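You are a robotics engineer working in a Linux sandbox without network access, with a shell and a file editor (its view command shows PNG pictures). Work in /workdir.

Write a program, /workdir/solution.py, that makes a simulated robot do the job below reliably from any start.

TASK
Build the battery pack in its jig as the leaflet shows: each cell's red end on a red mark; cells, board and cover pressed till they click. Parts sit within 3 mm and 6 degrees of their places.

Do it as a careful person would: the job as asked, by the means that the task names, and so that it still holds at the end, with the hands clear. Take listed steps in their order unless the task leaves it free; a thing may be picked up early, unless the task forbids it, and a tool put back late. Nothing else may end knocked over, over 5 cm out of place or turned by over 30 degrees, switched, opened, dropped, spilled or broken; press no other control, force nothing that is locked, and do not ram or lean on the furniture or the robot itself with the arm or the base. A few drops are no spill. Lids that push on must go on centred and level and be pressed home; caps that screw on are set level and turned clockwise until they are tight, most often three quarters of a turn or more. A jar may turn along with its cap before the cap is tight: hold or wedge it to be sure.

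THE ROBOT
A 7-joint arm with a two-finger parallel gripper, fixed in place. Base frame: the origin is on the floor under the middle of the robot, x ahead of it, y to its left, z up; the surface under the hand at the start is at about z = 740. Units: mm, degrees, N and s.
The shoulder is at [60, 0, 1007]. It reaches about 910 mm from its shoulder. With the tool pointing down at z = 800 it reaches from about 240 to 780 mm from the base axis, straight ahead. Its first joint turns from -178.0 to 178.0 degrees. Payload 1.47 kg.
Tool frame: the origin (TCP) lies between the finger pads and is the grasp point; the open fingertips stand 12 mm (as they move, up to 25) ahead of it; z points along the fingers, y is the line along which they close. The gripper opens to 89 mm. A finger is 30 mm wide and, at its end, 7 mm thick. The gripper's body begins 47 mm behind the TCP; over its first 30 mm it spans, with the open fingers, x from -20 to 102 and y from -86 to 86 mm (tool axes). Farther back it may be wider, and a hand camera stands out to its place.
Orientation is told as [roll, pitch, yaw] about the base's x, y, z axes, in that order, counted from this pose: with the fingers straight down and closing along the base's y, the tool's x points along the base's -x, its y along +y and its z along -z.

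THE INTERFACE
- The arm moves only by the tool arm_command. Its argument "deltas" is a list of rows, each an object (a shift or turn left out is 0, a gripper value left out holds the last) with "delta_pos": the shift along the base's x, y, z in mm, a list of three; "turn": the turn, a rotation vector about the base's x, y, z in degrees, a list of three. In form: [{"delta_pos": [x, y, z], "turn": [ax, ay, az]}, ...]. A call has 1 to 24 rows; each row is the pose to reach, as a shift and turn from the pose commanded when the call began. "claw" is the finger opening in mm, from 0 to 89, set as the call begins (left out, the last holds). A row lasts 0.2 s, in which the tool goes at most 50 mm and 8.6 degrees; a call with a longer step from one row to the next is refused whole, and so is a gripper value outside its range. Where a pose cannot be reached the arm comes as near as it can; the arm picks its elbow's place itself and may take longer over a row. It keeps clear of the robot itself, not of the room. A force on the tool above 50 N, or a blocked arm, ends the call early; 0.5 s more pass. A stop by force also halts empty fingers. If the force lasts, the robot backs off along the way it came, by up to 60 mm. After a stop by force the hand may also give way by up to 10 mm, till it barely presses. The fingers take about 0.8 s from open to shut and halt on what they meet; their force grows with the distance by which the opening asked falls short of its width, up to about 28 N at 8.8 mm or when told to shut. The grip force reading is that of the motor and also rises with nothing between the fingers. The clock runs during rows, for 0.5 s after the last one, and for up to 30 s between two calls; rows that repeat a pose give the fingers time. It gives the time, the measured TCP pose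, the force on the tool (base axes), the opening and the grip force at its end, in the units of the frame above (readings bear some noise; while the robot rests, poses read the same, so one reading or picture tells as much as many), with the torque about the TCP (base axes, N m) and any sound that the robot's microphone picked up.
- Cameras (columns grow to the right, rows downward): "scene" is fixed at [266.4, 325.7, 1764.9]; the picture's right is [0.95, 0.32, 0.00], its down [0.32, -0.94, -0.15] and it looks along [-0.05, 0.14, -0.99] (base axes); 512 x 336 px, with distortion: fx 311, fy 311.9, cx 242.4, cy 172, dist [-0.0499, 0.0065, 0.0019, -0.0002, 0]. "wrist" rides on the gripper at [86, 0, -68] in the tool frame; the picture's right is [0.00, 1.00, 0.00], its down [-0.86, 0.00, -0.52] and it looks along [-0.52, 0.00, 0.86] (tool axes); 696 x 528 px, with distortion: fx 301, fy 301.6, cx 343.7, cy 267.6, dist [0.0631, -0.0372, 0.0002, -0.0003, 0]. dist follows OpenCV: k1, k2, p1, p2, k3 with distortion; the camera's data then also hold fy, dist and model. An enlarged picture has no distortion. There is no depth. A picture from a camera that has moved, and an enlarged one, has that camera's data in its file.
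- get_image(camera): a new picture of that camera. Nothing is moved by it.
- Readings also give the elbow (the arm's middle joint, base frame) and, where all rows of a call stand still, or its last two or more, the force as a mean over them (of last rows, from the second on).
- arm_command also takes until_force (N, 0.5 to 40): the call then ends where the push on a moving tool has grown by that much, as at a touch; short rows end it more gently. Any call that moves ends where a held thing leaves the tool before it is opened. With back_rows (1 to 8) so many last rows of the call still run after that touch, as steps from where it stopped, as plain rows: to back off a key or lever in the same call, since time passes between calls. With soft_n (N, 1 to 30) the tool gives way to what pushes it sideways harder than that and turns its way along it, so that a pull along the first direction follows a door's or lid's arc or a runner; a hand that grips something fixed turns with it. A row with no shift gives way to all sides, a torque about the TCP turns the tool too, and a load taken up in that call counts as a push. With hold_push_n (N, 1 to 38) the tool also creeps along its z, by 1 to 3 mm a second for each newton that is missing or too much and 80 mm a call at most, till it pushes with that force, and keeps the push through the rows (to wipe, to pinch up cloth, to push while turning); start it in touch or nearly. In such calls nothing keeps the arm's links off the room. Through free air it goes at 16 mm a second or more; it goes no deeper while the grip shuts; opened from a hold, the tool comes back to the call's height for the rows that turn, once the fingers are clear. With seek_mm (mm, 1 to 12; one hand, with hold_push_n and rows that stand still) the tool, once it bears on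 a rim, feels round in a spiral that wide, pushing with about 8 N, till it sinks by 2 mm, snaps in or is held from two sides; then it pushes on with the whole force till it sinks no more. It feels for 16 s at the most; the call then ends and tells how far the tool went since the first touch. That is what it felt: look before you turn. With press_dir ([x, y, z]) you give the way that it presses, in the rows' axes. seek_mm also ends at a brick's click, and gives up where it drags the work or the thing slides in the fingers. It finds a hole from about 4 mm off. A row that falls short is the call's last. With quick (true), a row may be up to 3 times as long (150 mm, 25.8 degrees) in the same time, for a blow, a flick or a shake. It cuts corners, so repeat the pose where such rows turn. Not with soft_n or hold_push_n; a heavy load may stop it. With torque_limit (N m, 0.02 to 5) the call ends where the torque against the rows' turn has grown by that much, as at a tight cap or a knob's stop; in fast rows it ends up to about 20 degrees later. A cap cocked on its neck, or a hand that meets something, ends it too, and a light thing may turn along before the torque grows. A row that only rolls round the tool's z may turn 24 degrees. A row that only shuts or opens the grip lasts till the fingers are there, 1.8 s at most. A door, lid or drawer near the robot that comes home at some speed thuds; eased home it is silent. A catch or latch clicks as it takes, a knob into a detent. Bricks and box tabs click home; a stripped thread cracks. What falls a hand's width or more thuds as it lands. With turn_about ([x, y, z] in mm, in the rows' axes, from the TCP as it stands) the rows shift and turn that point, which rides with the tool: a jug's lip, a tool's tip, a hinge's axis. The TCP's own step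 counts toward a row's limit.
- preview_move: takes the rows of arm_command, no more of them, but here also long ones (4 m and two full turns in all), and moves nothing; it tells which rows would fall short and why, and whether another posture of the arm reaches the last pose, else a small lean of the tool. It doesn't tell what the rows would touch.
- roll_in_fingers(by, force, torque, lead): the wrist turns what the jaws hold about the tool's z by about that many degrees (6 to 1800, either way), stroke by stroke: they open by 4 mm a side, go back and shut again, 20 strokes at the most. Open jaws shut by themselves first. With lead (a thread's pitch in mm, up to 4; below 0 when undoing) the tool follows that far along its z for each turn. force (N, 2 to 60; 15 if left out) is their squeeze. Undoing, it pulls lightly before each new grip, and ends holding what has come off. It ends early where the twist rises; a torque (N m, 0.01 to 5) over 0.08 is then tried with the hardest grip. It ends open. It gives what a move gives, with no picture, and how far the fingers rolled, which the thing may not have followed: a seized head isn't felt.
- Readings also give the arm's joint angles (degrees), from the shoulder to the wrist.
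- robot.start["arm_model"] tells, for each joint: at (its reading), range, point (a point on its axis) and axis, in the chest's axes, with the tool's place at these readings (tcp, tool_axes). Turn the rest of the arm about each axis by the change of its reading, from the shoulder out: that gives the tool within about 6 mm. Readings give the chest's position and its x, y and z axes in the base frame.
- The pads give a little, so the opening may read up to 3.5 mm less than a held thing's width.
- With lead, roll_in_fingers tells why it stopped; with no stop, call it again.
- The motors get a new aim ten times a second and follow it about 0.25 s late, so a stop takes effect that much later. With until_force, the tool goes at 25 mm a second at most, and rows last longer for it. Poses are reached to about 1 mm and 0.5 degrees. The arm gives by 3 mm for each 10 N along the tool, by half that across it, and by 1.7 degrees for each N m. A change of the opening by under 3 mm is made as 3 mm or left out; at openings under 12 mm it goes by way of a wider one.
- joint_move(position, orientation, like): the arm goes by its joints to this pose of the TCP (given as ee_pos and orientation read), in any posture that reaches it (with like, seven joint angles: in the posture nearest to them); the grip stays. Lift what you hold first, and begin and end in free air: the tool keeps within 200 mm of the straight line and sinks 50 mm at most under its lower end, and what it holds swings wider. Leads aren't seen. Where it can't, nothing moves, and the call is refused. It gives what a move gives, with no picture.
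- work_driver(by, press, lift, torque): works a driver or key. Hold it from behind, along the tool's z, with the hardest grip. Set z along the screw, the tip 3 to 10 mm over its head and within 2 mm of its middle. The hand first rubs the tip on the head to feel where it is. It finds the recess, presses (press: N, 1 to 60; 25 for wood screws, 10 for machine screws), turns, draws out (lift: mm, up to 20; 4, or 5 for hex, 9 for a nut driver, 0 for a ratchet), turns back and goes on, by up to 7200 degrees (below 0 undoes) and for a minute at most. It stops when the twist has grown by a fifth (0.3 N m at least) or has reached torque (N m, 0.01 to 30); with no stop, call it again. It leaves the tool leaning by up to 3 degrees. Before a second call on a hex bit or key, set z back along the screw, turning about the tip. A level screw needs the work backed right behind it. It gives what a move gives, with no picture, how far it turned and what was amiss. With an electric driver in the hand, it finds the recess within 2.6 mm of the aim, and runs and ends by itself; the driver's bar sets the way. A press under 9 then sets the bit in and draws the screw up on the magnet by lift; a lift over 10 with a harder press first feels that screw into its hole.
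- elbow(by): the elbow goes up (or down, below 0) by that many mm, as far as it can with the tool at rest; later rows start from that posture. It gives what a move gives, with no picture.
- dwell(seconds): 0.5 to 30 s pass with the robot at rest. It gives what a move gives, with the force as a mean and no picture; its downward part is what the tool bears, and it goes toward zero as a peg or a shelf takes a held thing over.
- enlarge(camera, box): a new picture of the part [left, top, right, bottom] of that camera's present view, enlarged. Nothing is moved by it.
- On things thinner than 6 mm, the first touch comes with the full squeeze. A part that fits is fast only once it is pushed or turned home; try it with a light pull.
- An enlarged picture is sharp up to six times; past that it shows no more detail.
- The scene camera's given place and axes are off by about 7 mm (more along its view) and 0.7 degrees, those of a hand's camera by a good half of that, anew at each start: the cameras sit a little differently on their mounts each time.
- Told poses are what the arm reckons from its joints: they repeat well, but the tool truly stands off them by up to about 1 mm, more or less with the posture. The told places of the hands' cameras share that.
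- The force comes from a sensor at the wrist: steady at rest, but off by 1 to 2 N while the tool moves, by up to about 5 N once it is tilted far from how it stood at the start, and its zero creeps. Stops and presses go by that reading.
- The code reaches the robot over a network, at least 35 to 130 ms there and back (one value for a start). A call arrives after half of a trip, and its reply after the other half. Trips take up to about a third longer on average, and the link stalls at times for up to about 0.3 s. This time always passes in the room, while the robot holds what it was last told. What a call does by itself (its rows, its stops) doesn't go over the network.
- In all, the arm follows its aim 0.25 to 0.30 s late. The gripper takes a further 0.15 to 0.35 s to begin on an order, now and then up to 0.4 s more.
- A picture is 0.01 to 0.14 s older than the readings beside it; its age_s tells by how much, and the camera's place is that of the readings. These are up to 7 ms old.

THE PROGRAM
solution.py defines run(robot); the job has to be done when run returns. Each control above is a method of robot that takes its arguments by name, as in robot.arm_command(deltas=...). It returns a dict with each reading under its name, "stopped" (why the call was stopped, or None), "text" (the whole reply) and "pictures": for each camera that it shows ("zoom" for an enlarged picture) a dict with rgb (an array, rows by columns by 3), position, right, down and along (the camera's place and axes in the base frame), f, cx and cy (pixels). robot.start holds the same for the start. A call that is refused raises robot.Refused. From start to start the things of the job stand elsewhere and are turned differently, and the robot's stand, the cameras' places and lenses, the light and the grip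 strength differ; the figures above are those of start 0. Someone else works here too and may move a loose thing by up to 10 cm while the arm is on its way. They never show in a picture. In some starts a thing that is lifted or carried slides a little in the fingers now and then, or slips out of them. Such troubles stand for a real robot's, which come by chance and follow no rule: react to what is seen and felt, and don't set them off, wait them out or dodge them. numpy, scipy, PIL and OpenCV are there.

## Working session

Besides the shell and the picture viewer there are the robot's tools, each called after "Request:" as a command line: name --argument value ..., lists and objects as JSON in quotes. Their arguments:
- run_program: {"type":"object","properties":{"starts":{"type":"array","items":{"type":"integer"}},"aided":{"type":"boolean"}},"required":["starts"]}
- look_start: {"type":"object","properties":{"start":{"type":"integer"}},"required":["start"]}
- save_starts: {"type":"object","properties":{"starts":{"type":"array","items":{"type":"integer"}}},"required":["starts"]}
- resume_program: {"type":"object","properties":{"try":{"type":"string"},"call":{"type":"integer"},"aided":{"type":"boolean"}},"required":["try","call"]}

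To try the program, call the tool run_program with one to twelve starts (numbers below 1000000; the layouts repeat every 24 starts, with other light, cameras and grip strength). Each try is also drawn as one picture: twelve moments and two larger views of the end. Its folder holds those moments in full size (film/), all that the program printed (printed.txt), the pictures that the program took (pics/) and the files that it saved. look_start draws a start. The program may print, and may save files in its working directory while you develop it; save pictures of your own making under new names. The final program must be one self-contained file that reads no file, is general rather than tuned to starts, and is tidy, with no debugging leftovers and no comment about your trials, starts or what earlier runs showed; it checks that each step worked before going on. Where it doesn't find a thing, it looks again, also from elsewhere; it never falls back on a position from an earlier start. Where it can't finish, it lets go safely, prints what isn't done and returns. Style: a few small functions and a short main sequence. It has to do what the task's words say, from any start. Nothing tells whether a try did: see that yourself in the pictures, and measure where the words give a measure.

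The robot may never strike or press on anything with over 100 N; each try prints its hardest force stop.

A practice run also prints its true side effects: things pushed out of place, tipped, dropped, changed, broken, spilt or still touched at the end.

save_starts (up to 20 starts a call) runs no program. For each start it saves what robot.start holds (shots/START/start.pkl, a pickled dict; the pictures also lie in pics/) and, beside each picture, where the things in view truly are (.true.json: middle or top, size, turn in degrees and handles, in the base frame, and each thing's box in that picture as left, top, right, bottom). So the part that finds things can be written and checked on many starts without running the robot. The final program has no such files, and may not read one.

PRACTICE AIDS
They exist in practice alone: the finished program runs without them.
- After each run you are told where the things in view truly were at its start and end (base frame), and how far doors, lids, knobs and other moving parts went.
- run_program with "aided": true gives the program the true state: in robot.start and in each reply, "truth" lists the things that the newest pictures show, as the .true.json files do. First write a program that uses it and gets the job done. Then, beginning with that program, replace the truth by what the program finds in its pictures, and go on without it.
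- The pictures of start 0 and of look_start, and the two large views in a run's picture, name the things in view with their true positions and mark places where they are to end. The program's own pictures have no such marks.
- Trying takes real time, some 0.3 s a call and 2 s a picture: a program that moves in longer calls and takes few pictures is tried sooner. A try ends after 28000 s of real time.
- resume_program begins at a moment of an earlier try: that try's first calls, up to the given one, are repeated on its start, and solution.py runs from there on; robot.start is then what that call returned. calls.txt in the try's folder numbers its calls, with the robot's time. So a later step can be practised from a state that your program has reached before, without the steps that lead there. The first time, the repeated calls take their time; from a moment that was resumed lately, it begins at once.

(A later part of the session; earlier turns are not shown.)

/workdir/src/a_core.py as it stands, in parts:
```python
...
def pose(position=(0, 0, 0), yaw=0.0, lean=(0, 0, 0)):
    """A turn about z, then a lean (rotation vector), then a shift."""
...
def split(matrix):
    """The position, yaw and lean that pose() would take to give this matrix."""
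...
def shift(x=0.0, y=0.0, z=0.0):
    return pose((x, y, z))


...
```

Request:
run_program --starts '[24,25,26,27,28,29,30,31,32,33,34,35]' --aided true

```text
start 24: the program ran to its end; ended at 48 s after 39 calls; force stops 0; side effects: none; picture: runs/015_start24/film.png
truly, at the start (base frame, mm): battery jig middle [110.0, 595.0, 749.0], turned 0.0 degrees; battery shell middle [30.0, 459.0, 756.0], turned 1.0 degrees; contact plate middle [293.0, 648.0, 753.0], turned 2.0 degrees; contact plate middle [335.0, 650.0, 753.0], turned 2.0 degrees; contact plate middle [377.0, 652.0, 753.0], turned 2.0 degrees; contact plate middle [419.0, 653.0, 753.0], turned 2.0 degrees; protection board middle [468.0, 459.0, 746.0], turned -136.0 degrees; battery cover middle [32.0, 371.0, 751.0], turned 1.0 degrees; lithium cell middle [206.0, 539.0, 749.0], turned 1.0 degrees; lithium cell middle [355.0, 378.0, 753.0], turned 180.0 degrees; lithium cell middle [208.0, 322.0, 749.0], turned 20.0 degrees; lithium cell middle [368.0, 502.0, 753.0], turned 14.0 degrees; lithium cell middle [247.0, 439.0, 753.0], turned 117.0 degrees; lithium cell middle [474.0, 676.0, 749.0], turned -91.0 degrees; cell tray middle [305.0, 430.0, 747.0], turned 0.0 degrees; shell tray middle [31.0, 415.0, 743.0], turned 1.0 degrees
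truly, at the end (base frame, mm): battery jig middle [110.0, 595.0, 749.0], turned 0.0 degrees; battery shell middle [30.0, 459.0, 756.0], turned 1.0 degrees; contact plate middle [293.0, 648.0, 753.0], turned 2.0 degrees; contact plate middle [335.0, 650.0, 753.0], turned 2.0 degrees; contact plate middle [377.0, 652.0, 753.0], turned 2.0 degrees; contact plate middle [419.0, 653.0, 753.0], turned 2.0 degrees; protection board middle [468.0, 459.0, 746.0], turned -136.0 degrees; battery cover middle [32.0, 371.0, 751.0], turned 1.0 degrees; lithium cell middle [206.0, 539.0, 749.0], turned 1.0 degrees; lithium cell middle [355.0, 378.0, 753.0], turned 180.0 degrees; lithium cell middle [208.0, 322.0, 749.0], turned 20.0 degrees; lithium cell middle [368.0, 502.0, 753.0], turned 14.0 degrees; lithium cell middle [247.0, 439.0, 753.0], turned 117.0 degrees; lithium cell middle [474.0, 676.0, 749.0], turned -91.0 degrees; cell tray middle [305.0, 430.0, 747.0], turned 0.0 degrees; plate tray middle [358.0, 619.0, 746.0], turned 2.0 degrees

start 25: the program ran to its end; ended at 48 s after 39 calls; force stops 0; side effects: none; picture: runs/015_start25/film.png
truly, at the start (base frame, mm): battery jig middle [568.0, 107.0, 749.0], turned -99.0 degrees; battery shell middle [430.0, 107.0, 756.0], turned -88.0 degrees; contact plate middle [589.0, -93.0, 753.0], turned -90.0 degrees; contact plate middle [589.0, -135.0, 753.0], turned -90.0 degrees; contact plate middle [589.0, -177.0, 753.0], turned -90.0 degrees; contact plate middle [588.0, -219.0, 753.0], turned -90.0 degrees; protection board middle [699.0, -316.0, 746.0], turned 4.0 degrees; battery cover middle [342.0, 104.0, 751.0], turned -88.0 degrees; lithium cell middle [310.0, -321.0, 749.0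], turned 69.0 degrees; lithium cell middle [388.0, -336.0, 749.0], turned -136.0 degrees; lithium cell middle [380.0, -105.0, 753.0], turned 90.0 degrees; lithium cell middle [380.0, -205.0, 753.0], turned -90.0 degrees; lithium cell middle [432.0, -105.0, 753.0], turned -90.0 degrees; lithium cell middle [270.0, -31.0, 749.0], turned 90.0 degrees; cell tray middle [380.0, -155.0, 747.0], turned -90.0 degrees; plate tray middle [557.0, -156.0, 746.0], turned -90.0 degrees
truly, at the end (base frame, mm): battery jig middle [568.0, 107.0, 749.0], turned -99.0 degrees; battery shell middle [430.0, 107.0, 756.0], turned -88.0 degrees; contact plate middle [589.0, -135.0, 753.0], turned -90.0 degrees; contact plate middle [589.0, -177.0, 753.0], turned -90.0 degrees; contact plate middle [588.0, -219.0, 753.0], turned -90.0 degrees; protection board middle [699.0, -316.0, 746.0], turned 4.0 degrees; battery cover middle [342.0, 104.0, 751.0], turned -88.0 degrees; lithium cell middle [310.0, -321.0, 749.0], turned 69.0 degrees; lithium cell middle [388.0, -336.0, 749.0], turned -136.0 degrees; lithium cell middle [380.0, -205.0, 753.0], turned -90.0 degrees; lithium cell middle [432.0, -105.0, 753.0], turned -90.0 degrees; lithium cell middle [270.0, -31.0, 749.0], turned 90.0 degrees; plate tray middle [557.0, -156.0, 746.0], turned -90.0 degrees; cell tray middle [380.0, -155.0, 747.0], turned -90.0 degrees; battery leaflet middle [830.0, 35.0, 873.0], turned -96.0 degrees; shell tray middle [386.0, 106.0, 743.0], turned -88.0 degrees
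truly, parts that move: print key slides from 0 (shut) to 2 (open) mm: -0 at the start, -0 to -0 on the way, -0 at the end

start 26: the program ran to its end; ended at 50 s after 39 calls; force stops 0; side effects: none; picture: runs/015_start26/film.png
truly, at the start (base frame, mm): battery jig middle [160.0, 545.0, 749.0], turned 0.0 degrees; battery shell middle [82.0, 424.0, 756.0], turned -7.0 degrees; contact plate middle [352.0, 609.0, 753.0], turned 2.0 degrees; contact plate middle [394.0, 611.0, 753.0], turned 2.0 degrees; contact plate middle [436.0, 612.0, 753.0], turned 2.0 degrees; contact plate middle [478.0, 614.0, 753.0], turned 2.0 degrees; protection board middle [519.0, 445.0, 746.0], turned -148.0 degrees; battery cover middle [72.0, 337.0, 751.0], turned -7.0 degrees; lithium cell middle [521.0, 350.0, 749.0], turned -163.0 degrees; lithium cell middle [401.0, 341.0, 753.0], turned -180.0 degrees; lithium cell middle [300.0, 392.0, 753.0], turned -180.0 degrees; lithium cell middle [386.0, 419.0, 753.0], turned -160.0 degrees; lithium cell middle [270.0, 628.0, 749.0], turned -3.0 degrees; lithium cell middle [421.0, 265.0, 749.0], turned -179.0 degrees; print key middle [-110.0, 667.0, 831.0], slid to -0.0 (shut 0.0, open 2.0); cover screw middle [-187.0, 569.0, 762.0], turned to 720.0 degrees (shut 0.0, open 720.0)
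truly, at the end (base frame, mm): battery jig middle [160.0, 545.0, 749.0], turned 0.0 degrees; battery shell middle [82.0, 424.0, 756.0], turned -7.0 degrees; contact plate middle [436.0, 612.0, 753.0], turned 2.0 degrees; contact plate middle [478.0, 614.0, 753.0], turned 2.0 degrees; protection board middle [519.0, 445.0, 746.0], turned -148.0 degrees; battery cover middle [72.0, 337.0, 751.0], turned -7.0 degrees; lithium cell middle [521.0, 350.0, 749.0], turned -163.0 degrees; lithium cell middle [401.0, 341.0, 753.0], turned -180.0 degrees; lithium cell middle [300.0, 392.0, 753.0], turned -180.0 degrees; lithium cell middle [386.0, 419.0, 753.0], turned -160.0 degrees; lithium cell middle [270.0, 628.0, 749.0], turned -3.0 degrees; lithium cell middle [421.0, 265.0, 749.0], turned -179.0 degrees; cell tray middle [350.0, 392.0, 747.0], turned 0.0 degrees; plate tray middle [416.0, 580.0, 746.0], turned 2.0 degrees; shell tray middle [77.0, 380.0, 743.0], turned -7.0 degrees; battery leaflet middle [260.0, 817.0, 873.0], turned 13.0 degrees
truly, parts that move: print key slides from 0 (shut) to 2 (open) mm: -0 at the start, -0 to -0 on the way, -0 at the end; cover screw turns from 0 (shut) to 720 (open) degrees: 720 at the start, 720 to 720 on the way, 720 at the end

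start 27: the program ran to its end; ended at 44 s after 39 calls; force stops 0; side effects: none; picture: runs/015_start27/film.png
truly, at the start (base frame, mm): battery jig middle [5.0, 625.0, 749.0], turned 159.0 degrees; battery shell middle [-15.0, 474.0, 756.0], turned 0.0 degrees; contact plate middle [251.0, 660.0, 753.0], turned -4.0 degrees; contact plate middle [292.0, 658.0, 753.0], turned -4.0 degrees; contact plate middle [334.0, 655.0, 753.0], turned -4.0 degrees; contact plate middle [376.0, 652.0, 753.0], turned -4.0 degrees; protection board middle [435.0, 608.0, 746.0], turned 101.0 degrees; battery cover middle [-15.0, 386.0, 751.0], turned 0.0 degrees; lithium cell middle [428.0, 376.0, 749.0], turned -120.0 degrees; lithium cell middle [425.0, 435.0, 749.0], turned -127.0 degrees; lithium cell middle [205.0, 430.0, 753.0], turned 180.0 degrees; lithium cell middle [305.0, 430.0, 753.0], turned 0.0 degrees; lithium cell middle [128.0, 470.0, 749.0], turned -96.0 degrees; lithium cell middle [305.0, 482.0, 753.0], turned 180.0 degrees; shell tray middle [-15.0, 430.0, 743.0], turned 0.0 degrees; cell tray middle [255.0, 430.0, 747.0], turned 0.0 degrees
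truly, at the end (base frame, mm): battery jig middle [5.0, 625.0, 749.0], turned 159.0 degrees; battery shell middle [-15.0, 474.0, 756.0], turned 0.0 degrees; contact plate middle [251.0, 660.0, 753.0], turned -4.0 degrees; contact plate middle [292.0, 658.0, 753.0], turned -4.0 degrees; contact plate middle [334.0, 655.0, 753.0], turned -4.0 degrees; contact plate middle [376.0, 652.0, 753.0], turned -4.0 degrees; protection board middle [435.0, 608.0, 746.0], turned 101.0 degrees; battery cover middle [-15.0, 386.0, 751.0], turned 0.0 degrees; lithium cell middle [428.0, 376.0, 749.0], turned -120.0 degrees; lithium cell middle [425.0, 435.0, 749.0], turned -127.0 degrees; lithium cell middle [205.0, 430.0, 753.0], turned 180.0 degrees; lithium cell middle [305.0, 430.0, 753.0], turned 0.0 degrees; lithium cell middle [128.0, 470.0, 749.0], turned -96.0 degrees; lithium cell middle [305.0, 482.0, 753.0], turned 180.0 degrees; plate tray middle [311.0, 624.0, 746.0], turned -4.0 degrees; cell tray middle [255.0, 430.0, 747.0], turned 0.0 degrees
truly, parts that move: print key slides from 0 (shut) to 2 (open) mm: -0 at the start, -0 to -0 on the way, -0 at the end

start 28: the program crashed; ended at 25 s after 19 calls; force stops 0; side effects: none; picture: runs/015_start28/film.png
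truly, at the start (base frame, mm): battery jig middle [46.0, 586.0, 749.0], turned -14.0 degrees; battery shell middle [35.0, 424.0, 756.0], turned 0.0 degrees; contact plate middle [363.0, 644.0, 753.0], turned -22.0 degrees; contact plate middle [402.0, 629.0, 753.0], turned -22.0 degrees; contact plate middle [441.0, 614.0, 753.0], turned -22.0 degrees; contact plate middle [481.0, 598.0, 753.0], turned -22.0 degrees; protection board middle [370.0, 518.0, 753.0], turned -47.0 degrees; battery cover middle [35.0, 336.0, 751.0], turned 0.0 degrees; lithium cell middle [173.0, 358.0, 749.0], turned 97.0 degrees; lithium cell middle [478.0, 316.0, 749.0], turned 151.0 degrees; lithium cell middle [318.0, 367.0, 753.0], turned 92.0 degrees; lithium cell middle [475.0, 389.0, 749.0], turned 177.0 degrees; lithium cell middle [255.0, 432.0, 753.0], turned 0.0 degrees; lithium cell middle [282.0, 306.0, 753.0], turned -176.0 degrees; cell tray middle [305.0, 380.0, 747.0], turned 0.0 degrees
truly, at the end (base frame, mm): battery jig middle [46.0, 586.0, 749.0], turned -14.0 degrees; battery shell middle [35.0, 424.0, 756.0], turned 0.0 degrees; contact plate middle [363.0, 644.0, 753.0], turned -22.0 degrees; contact plate middle [402.0, 629.0, 753.0], turned -22.0 degrees; contact plate middle [441.0, 614.0, 753.0], turned -22.0 degrees; contact plate middle [481.0, 598.0, 753.0], turned -22.0 degrees; protection board middle [370.0, 518.0, 753.0], turned -47.0 degrees; battery cover middle [35.0, 336.0, 751.0], turned 0.0 degrees; lithium cell middle [173.0, 358.0, 749.0], turned 97.0 degrees; lithium cell middle [478.0, 316.0, 749.0], turned 151.0 degrees; lithium cell middle [318.0, 367.0, 753.0], turned 92.0 degrees; lithium cell middle [475.0, 389.0, 749.0], turned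 177.0 degrees; lithium cell middle [255.0, 432.0, 753.0], turned 0.0 degrees; print key middle [-160.0, 667.0, 831.0], slid to -0.0 (shut 0.0, open 2.0); label printer middle [-188.0, 705.0, 802.0], turned 0.0 degrees; shell tray middle [35.0, 380.0, 743.0], turned 0.0 degrees
truly, parts that move: print key slides from 0 (shut) to 2 (open) mm: -0 at the start, -0 to -0 on the way, -0 at the end
Traceback (most recent call last):
  File "solution.py", line 252, in run
    P=T('plate tray')[0]; py=by+wrap(2*(split(P)[1]-by))/2
      ~~~~~~~~~~~~~~~^^^
IndexError: list index out of range

start 29: the program ran to its end; ended at 47 s after 39 calls; force stops 0; side effects: none; picture: runs/015_start29/film.png
truly, at the start (base frame, mm): battery jig middle [10.0, 595.0, 749.0], turned 0.0 degrees; battery shell middle [-71.0, 483.0, 756.0], turned 1.0 degrees; contact plate middle [219.0, 669.0, 753.0], turned 1.0 degrees; contact plate middle [261.0, 669.0, 753.0], turned 1.0 degrees; contact plate middle [303.0, 670.0, 753.0], turned 1.0 degrees; contact plate middle [345.0, 670.0, 753.0], turned 1.0 degrees; protection board middle [337.0, 568.0, 753.0], turned -162.0 degrees; battery cover middle [-69.0, 395.0, 751.0], turned 1.0 degrees; lithium cell middle [374.0, 471.0, 749.0], turned 88.0 degrees; lithium cell middle [255.0, 378.0, 753.0], turned 180.0 degrees; lithium cell middle [84.0, 692.0, 749.0], turned 162.0 degrees; lithium cell middle [255.0, 430.0, 753.0], turned 0.0 degrees; lithium cell middle [155.0, 391.0, 753.0], turned -64.0 degrees; lithium cell middle [107.0, 324.0, 749.0], turned 4.0 degrees; shell tray middle [-70.0, 439.0, 743.0], turned 1.0 degrees; print key middle [-260.0, 717.0, 831.0], slid to -0.0 (shut 0.0, open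 2.0)
truly, at the end (base frame, mm): battery jig middle [10.0, 595.0, 749.0], turned 0.0 degrees; battery shell middle [-71.0, 483.0, 756.0], turned 1.0 degrees; contact plate middle [219.0, 669.0, 753.0], turned 1.0 degrees; contact plate middle [261.0, 669.0, 753.0], turned 1.0 degrees; contact plate middle [303.0, 670.0, 753.0], turned 1.0 degrees; contact plate middle [345.0, 670.0, 753.0], turned 1.0 degrees; protection board middle [337.0, 568.0, 753.0], turned -162.0 degrees; battery cover middle [-69.0, 395.0, 751.0], turned 1.0 degrees; lithium cell middle [374.0, 471.0, 749.0], turned 88.0 degrees; lithium cell middle [255.0, 378.0, 753.0], turned 180.0 degrees; lithium cell middle [84.0, 692.0, 749.0], turned 162.0 degrees; lithium cell middle [255.0, 430.0, 753.0], turned 0.0 degrees; lithium cell middle [155.0, 391.0, 753.0], turned -64.0 degrees; lithium cell middle [107.0, 324.0, 749.0], turned 4.0 degrees; plate tray middle [282.0, 637.0, 746.0], turned 1.0 degrees; cell tray middle [205.0, 430.0, 747.0], turned 0.0 degrees
truly, parts that move: print key slides from 0 (shut) to 2 (open) mm: -0 at the start, -0 to -0 on the way, -0 at the end

start 30: the program ran to its end; ended at 46 s after 39 calls; force stops 0; side effects: none; picture: runs/015_start30/film.png
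truly, at the start (base frame, mm): battery jig middle [3.0, 598.0, 749.0], turned 167.0 degrees; battery shell middle [-30.0, 436.0, 756.0], turned 1.0 degrees; contact plate middle [257.0, 638.0, 753.0], turned -2.0 degrees; contact plate middle [299.0, 636.0, 753.0], turned -2.0 degrees; contact plate middle [341.0, 635.0, 753.0], turned -2.0 degrees; contact plate middle [383.0, 634.0, 753.0], turned -2.0 degrees; protection board middle [188.0, 497.0, 746.0], turned 0.0 degrees; battery cover middle [-29.0, 348.0, 751.0], turned 1.0 degrees; lithium cell middle [306.0, 433.0, 753.0], turned -126.0 degrees; lithium cell middle [209.0, 364.0, 753.0], turned -103.0 degrees; lithium cell middle [425.0, 289.0, 749.0], turned -178.0 degrees; lithium cell middle [433.0, 434.0, 749.0], turned -48.0 degrees; lithium cell middle [431.0, 361.0, 749.0], turned 9.0 degrees; lithium cell middle [278.0, 265.0, 749.0], turned -6.0 degrees; shell tray middle [-29.0, 392.0, 743.0], turned 1.0 degrees; cell tray middle [255.0, 380.0, 747.0], turned 0.0 degrees
truly, at the end (base frame, mm): battery jig middle [3.0, 598.0, 749.0], turned 167.0 degrees; battery shell middle [-30.0, 436.0, 756.0], turned 1.0 degrees; contact plate middle [257.0, 638.0, 753.0], turned -2.0 degrees; contact plate middle [299.0, 636.0, 753.0], turned -2.0 degrees; contact plate middle [383.0, 634.0, 753.0], turned -2.0 degrees; protection board middle [188.0, 497.0, 746.0], turned 0.0 degrees; battery cover middle [-29.0, 348.0, 751.0], turned 1.0 degrees; lithium cell middle [306.0, 433.0, 753.0], turned -126.0 degrees; lithium cell middle [209.0, 364.0, 753.0], turned -103.0 degrees; lithium cell middle [425.0, 289.0, 749.0], turned -178.0 degrees; lithium cell middle [433.0, 434.0, 749.0], turned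 -48.0 degrees; lithium cell middle [431.0, 361.0, 749.0], turned 9.0 degrees; lithium cell middle [278.0, 265.0, 749.0], turned -6.0 degrees; cell tray middle [255.0, 380.0, 747.0], turned 0.0 degrees; plate tray middle [319.0, 604.0, 746.0], turned -2.0 degrees; shell tray middle [-29.0, 392.0, 743.0], turned 1.0 degrees
truly, parts that move: print key slides from 0 (shut) to 2 (open) mm: -0 at the start, -0 to -0 on the way, -0 at the end

start 31: the program ran to its end; ended at 47 s after 39 calls; force stops 0; side effects: none; picture: runs/015_start31/film.png
truly, at the start (base frame, mm): battery jig middle [465.0, 518.0, 749.0], turned 149.0 degrees; battery shell middle [325.0, 432.0, 756.0], turned -48.0 degrees; contact plate middle [622.0, 396.0, 753.0], turned -28.0 degrees; contact plate middle [659.0, 376.0, 753.0], turned -28.0 degrees; contact plate middle [696.0, 357.0, 753.0], turned -28.0 degrees; contact plate middle [733.0, 337.0, 753.0], turned -28.0 degrees; protection board middle [662.0, 265.0, 753.0], turned 153.0 degrees; battery cover middle [260.0, 373.0, 751.0], turned -48.0 degrees; lithium cell middle [294.0, 229.0, 749.0], turned 130.0 degrees; lithium cell middle [587.0, 130.0, 749.0], turned -135.0 degrees; lithium cell middle [444.0, 76.0, 749.0], turned 124.0 degrees; lithium cell middle [649.0, 109.0, 749.0], turned 142.0 degrees; lithium cell middle [576.0, 40.0, 749.0], turned -155.0 degrees; lithium cell middle [517.0, 194.0, 753.0], turned -45.0 degrees; shell tray middle [293.0, 402.0, 743.0], turned -48.0 degrees; print key middle [358.0, 726.0, 831.0], slid to -0.0 (shut 0.0, open 2.0)
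truly, at the end (base frame, mm): battery jig middle [465.0, 518.0, 749.0], turned 149.0 degrees; battery shell middle [325.0, 432.0, 756.0], turned -48.0 degrees; contact plate middle [622.0, 396.0, 753.0], turned -28.0 degrees; contact plate middle [659.0, 376.0, 753.0], turned -28.0 degrees; contact plate middle [696.0, 357.0, 753.0], turned -28.0 degrees; contact plate middle [733.0, 337.0, 753.0], turned -28.0 degrees; protection board middle [662.0, 265.0, 753.0], turned 153.0 degrees; battery cover middle [260.0, 373.0, 751.0], turned -48.0 degrees; lithium cell middle [294.0, 229.0, 749.0], turned 130.0 degrees; lithium cell middle [587.0, 130.0, 749.0], turned -135.0 degrees; lithium cell middle [649.0, 109.0, 749.0], turned 142.0 degrees; lithium cell middle [576.0, 40.0, 749.0], turned -155.0 degrees; lithium cell middle [517.0, 194.0, 753.0], turned -45.0 degrees; plate tray middle [663.0, 338.0, 746.0], turned -28.0 degrees; cell tray middle [484.0, 195.0, 747.0], turned -45.0 degrees; battery leaflet middle [691.0, 645.0, 873.0], turned -40.0 degrees
truly, parts that move: print key slides from 0 (shut) to 2 (open) mm: -0 at the start, -0 to -0 on the way, -0 at the end

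start 32: the program ran to its end; ended at 50 s after 39 calls; force stops 0; side effects: none; picture: runs/015_start32/film.png
truly, at the start (base frame, mm): battery jig middle [110.0, 545.0, 749.0], turned 0.0 degrees; battery shell middle [43.0, 408.0, 756.0], turned 2.0 degrees; contact plate middle [292.0, 604.0, 753.0], turned 0.0 degrees; contact plate middle [334.0, 604.0, 753.0], turned 0.0 degrees; contact plate middle [376.0, 604.0, 753.0], turned 0.0 degrees; contact plate middle [418.0, 604.0, 753.0], turned 0.0 degrees; protection board middle [454.0, 704.0, 746.0], turned 20.0 degrees; battery cover middle [45.0, 321.0, 751.0], turned 2.0 degrees; lithium cell middle [166.0, 644.0, 749.0], turned -106.0 degrees; lithium cell middle [355.0, 328.0, 753.0], turned 180.0 degrees; lithium cell middle [442.0, 311.0, 749.0], turned -132.0 degrees; lithium cell middle [491.0, 469.0, 749.0], turned -62.0 degrees; lithium cell middle [365.0, 425.0, 753.0], turned 83.0 degrees; lithium cell middle [495.0, 566.0, 749.0], turned 127.0 degrees; cell tray middle [305.0, 380.0, 747.0], turned 0.0 degrees
truly, at the end (base frame, mm): battery jig middle [110.0, 545.0, 749.0], turned 0.0 degrees; battery shell middle [43.0, 408.0, 756.0], turned 2.0 degrees; contact plate middle [292.0, 604.0, 753.0], turned 0.0 degrees; contact plate middle [334.0, 604.0, 753.0], turned 0.0 degrees; contact plate middle [376.0, 604.0, 753.0], turned 0.0 degrees; contact plate middle [418.0, 604.0, 753.0], turned 0.0 degrees; protection board middle [454.0, 704.0, 746.0], turned 20.0 degrees; battery cover middle [45.0, 321.0, 751.0], turned 2.0 degrees; lithium cell middle [166.0, 644.0, 749.0], turned -106.0 degrees; lithium cell middle [355.0, 328.0, 753.0], turned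 180.0 degrees; lithium cell middle [442.0, 311.0, 749.0], turned -132.0 degrees; lithium cell middle [491.0, 469.0, 749.0], turned -62.0 degrees; lithium cell middle [365.0, 425.0, 753.0], turned 83.0 degrees; lithium cell middle [495.0, 566.0, 749.0], turned 127.0 degrees; plate tray middle [355.0, 572.0, 746.0], turned 0.0 degrees; cell tray middle [305.0, 380.0, 747.0], turned 0.0 degrees

start 33: the program ran to its end; ended at 45 s after 39 calls; force stops 0; side effects: none; picture: runs/015_start33/film.png
truly, at the start (base frame, mm): battery jig middle [10.0, 595.0, 749.0], turned 0.0 degrees; battery shell middle [-81.0, 473.0, 756.0], turned -1.0 degrees; contact plate middle [199.0, 644.0, 753.0], turned 5.0 degrees; contact plate middle [241.0, 648.0, 753.0], turned 5.0 degrees; contact plate middle [283.0, 651.0, 753.0], turned 5.0 degrees; contact plate middle [324.0, 655.0, 753.0], turned 5.0 degrees; protection board middle [390.0, 583.0, 746.0], turned 83.0 degrees; battery cover middle [-82.0, 385.0, 751.0], turned -1.0 degrees; lithium cell middle [80.0, 383.0, 749.0], turned -84.0 degrees; lithium cell middle [255.0, 378.0, 753.0], turned -180.0 degrees; lithium cell middle [155.0, 430.0, 753.0], turned -180.0 degrees; lithium cell middle [372.0, 393.0, 749.0], turned 84.0 degrees; lithium cell middle [249.0, 450.0, 753.0], turned -115.0 degrees; lithium cell middle [71.0, 492.0, 749.0], turned -87.0 degrees; print key middle [-260.0, 717.0, 831.0], slid to -0.0 (shut 0.0, open 2.0); shell tray middle [-81.0, 429.0, 743.0], turned -1.0 degrees
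truly, at the end (base frame, mm): battery jig middle [10.0, 595.0, 749.0], turned 0.0 degrees; battery shell middle [-81.0, 473.0, 756.0], turned -1.0 degrees; contact plate middle [199.0, 644.0, 753.0], turned 5.0 degrees; contact plate middle [241.0, 648.0, 753.0], turned 5.0 degrees; contact plate middle [283.0, 651.0, 753.0], turned 5.0 degrees; contact plate middle [324.0, 655.0, 753.0], turned 5.0 degrees; protection board middle [390.0, 583.0, 746.0], turned 83.0 degrees; battery cover middle [-82.0, 385.0, 751.0], turned -1.0 degrees; lithium cell middle [80.0, 383.0, 749.0], turned -84.0 degrees; lithium cell middle [255.0, 378.0, 753.0], turned -180.0 degrees; lithium cell middle [155.0, 430.0, 753.0], turned -180.0 degrees; lithium cell middle [372.0, 393.0, 749.0], turned 84.0 degrees; lithium cell middle [249.0, 450.0, 753.0], turned -115.0 degrees; lithium cell middle [71.0, 492.0, 749.0], turned -87.0 degrees; plate tray middle [264.0, 618.0, 746.0], turned 5.0 degrees; cell tray middle [205.0, 430.0, 747.0], turned 0.0 degrees
truly, parts that move: print key slides from 0 (shut) to 2 (open) mm: -0 at the start, -0 to -0 on the way, -0 at the end

start 34: the program ran to its end; ended at 49 s after 39 calls; force stops 0; side effects: none; picture: runs/015_start34/film.png
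truly, at the start (base frame, mm): battery jig middle [556.0, -129.0, 749.0], turned -78.0 degrees; battery shell middle [359.0, -66.0, 756.0], turned -89.0 degrees; contact plate middle [552.0, -341.0, 753.0], turned -91.0 degrees; contact plate middle [551.0, -383.0, 753.0], turned -91.0 degrees; contact plate middle [551.0, -425.0, 753.0], turned -91.0 degrees; contact plate middle [550.0, -467.0, 753.0], turned -91.0 degrees; protection board middle [636.0, -441.0, 746.0], turned -85.0 degrees; battery cover middle [271.0, -68.0, 751.0], turned -89.0 degrees; lithium cell middle [318.0, -408.0, 753.0], turned -178.0 degrees; lithium cell middle [320.0, -481.0, 749.0], turned -172.0 degrees; lithium cell middle [397.0, -526.0, 749.0], turned 171.0 degrees; lithium cell middle [484.0, -540.0, 749.0], turned 112.0 degrees; lithium cell middle [318.0, -286.0, 753.0], turned -51.0 degrees; lithium cell middle [386.0, -395.0, 753.0], turned 91.0 degrees; cell tray middle [333.0, -346.0, 747.0], turned -89.0 degrees; plate tray middle [519.0, -403.0, 746.0], turned -91.0 degrees
truly, at the end (base frame, mm): battery jig middle [556.0, -129.0, 749.0], turned -78.0 degrees; battery shell middle [359.0, -66.0, 756.0], turned -89.0 degrees; contact plate middle [552.0, -341.0, 753.0], turned -91.0 degrees; contact plate middle [551.0, -383.0, 753.0], turned -91.0 degrees; contact plate middle [551.0, -425.0, 753.0], turned -91.0 degrees; contact plate middle [550.0, -467.0, 753.0], turned -91.0 degrees; protection board middle [636.0, -441.0, 746.0], turned -85.0 degrees; battery cover middle [271.0, -68.0, 751.0], turned -89.0 degrees; lithium cell middle [318.0, -408.0, 753.0], turned -178.0 degrees; lithium cell middle [320.0, -481.0, 749.0], turned -172.0 degrees;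 lithium cell middle [397.0, -526.0, 749.0], turned 171.0 degrees; lithium cell middle [484.0, -540.0, 749.0], turned 112.0 degrees; lithium cell middle [318.0, -286.0, 753.0], turned -51.0 degrees; lithium cell middle [386.0, -395.0, 753.0], turned 91.0 degrees; plate tray middle [519.0, -403.0, 746.0], turned -91.0 degrees; cell tray middle [333.0, -346.0, 747.0], turned -89.0 degrees
truly, parts that move: print key slides from 0 (shut) to 2 (open) mm: -0 at the start, -0 to -0 on the way, -0 at the end

start 35: the program ran to its end; ended at 48 s after 39 calls; force stops 0; side effects: none; picture: runs/015_start35/film.png
truly, at the start (base frame, mm): battery jig middle [495.0, -60.0, 749.0], turned -90.0 degrees; battery shell middle [372.0, 29.0, 756.0], turned -92.0 degrees; contact plate middle [546.0, -255.0, 753.0], turned -83.0 degrees; contact plate middle [552.0, -297.0, 753.0], turned -83.0 degrees; contact plate middle [557.0, -339.0, 753.0], turned -83.0 degrees; contact plate middle [562.0, -380.0, 753.0], turned -83.0 degrees; protection board middle [472.0, -361.0, 757.0], turned 77.0 degrees; battery cover middle [284.0, 32.0, 751.0], turned -92.0 degrees; lithium cell middle [602.0, -144.0, 749.0], turned -36.0 degrees; lithium cell middle [233.0, -417.0, 749.0], turned 126.0 degrees; lithium cell middle [332.0, -130.0, 749.0], turned 13.0 degrees; lithium cell middle [330.0, -305.0, 753.0], turned -90.0 degrees; lithium cell middle [382.0, -205.0, 753.0], turned -90.0 degrees; lithium cell middle [335.0, -429.0, 749.0], turned -123.0 degrees; print key middle [617.0, 210.0, 831.0], slid to -0.0 (shut 0.0, open 2.0); shell tray middle [328.0, 30.0, 743.0], turned -92.0 degrees
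truly, at the end (base frame, mm): battery jig middle [495.0, -60.0, 749.0], turned -90.0 degrees; battery shell middle [372.0, 29.0, 756.0], turned -92.0 degrees; contact plate middle [546.0, -255.0, 753.0], turned -83.0 degrees; contact plate middle [552.0, -297.0, 753.0], turned -83.0 degrees; contact plate middle [557.0, -339.0, 753.0], turned -83.0 degrees; contact plate middle [562.0, -380.0, 753.0], turned -83.0 degrees; protection board middle [472.0, -361.0, 757.0], turned 77.0 degrees; battery cover middle [284.0, 32.0, 751.0], turned -92.0 degrees; lithium cell middle [602.0, -144.0, 749.0], turned -36.0 degrees; lithium cell middle [233.0, -417.0, 749.0], turned 126.0 degrees; lithium cell middle [330.0, -305.0, 753.0], turned -90.0 degrees; lithium cell middle [382.0, -205.0, 753.0], turned -90.0 degrees; lithium cell middle [335.0, -429.0, 749.0], turned -123.0 degrees; plate tray middle [522.0, -322.0, 746.0], turned -83.0 degrees; cell tray middle [330.0, -255.0, 747.0], turned -90.0 degrees; battery leaflet middle [754.0, -146.0, 873.0], turned -88.0 degrees
truly, parts that move: print key slides from 0 (shut) to 2 (open) mm: -0 at the start, -0 to -0 on the way, -0 at the end
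```

```bash
cd /workdir; python3 - <<'EOF'
s=open('dev/collect.py').read()
s=s.replace("P=T('plate tray')[0];","pl=T('contact plate'); P=T('plate tray')[0] if T('plate tray') else pose(np.mean([p[:3,3] for p in pl],0),split(pl[0])[1])@shift(0,-32.5,0);")
open('dev/collect.py','w').write(s)
EOF
cat src/a_core.py src/b_view.py dev/collect.py > solution.py
```

```text
(no output)
```

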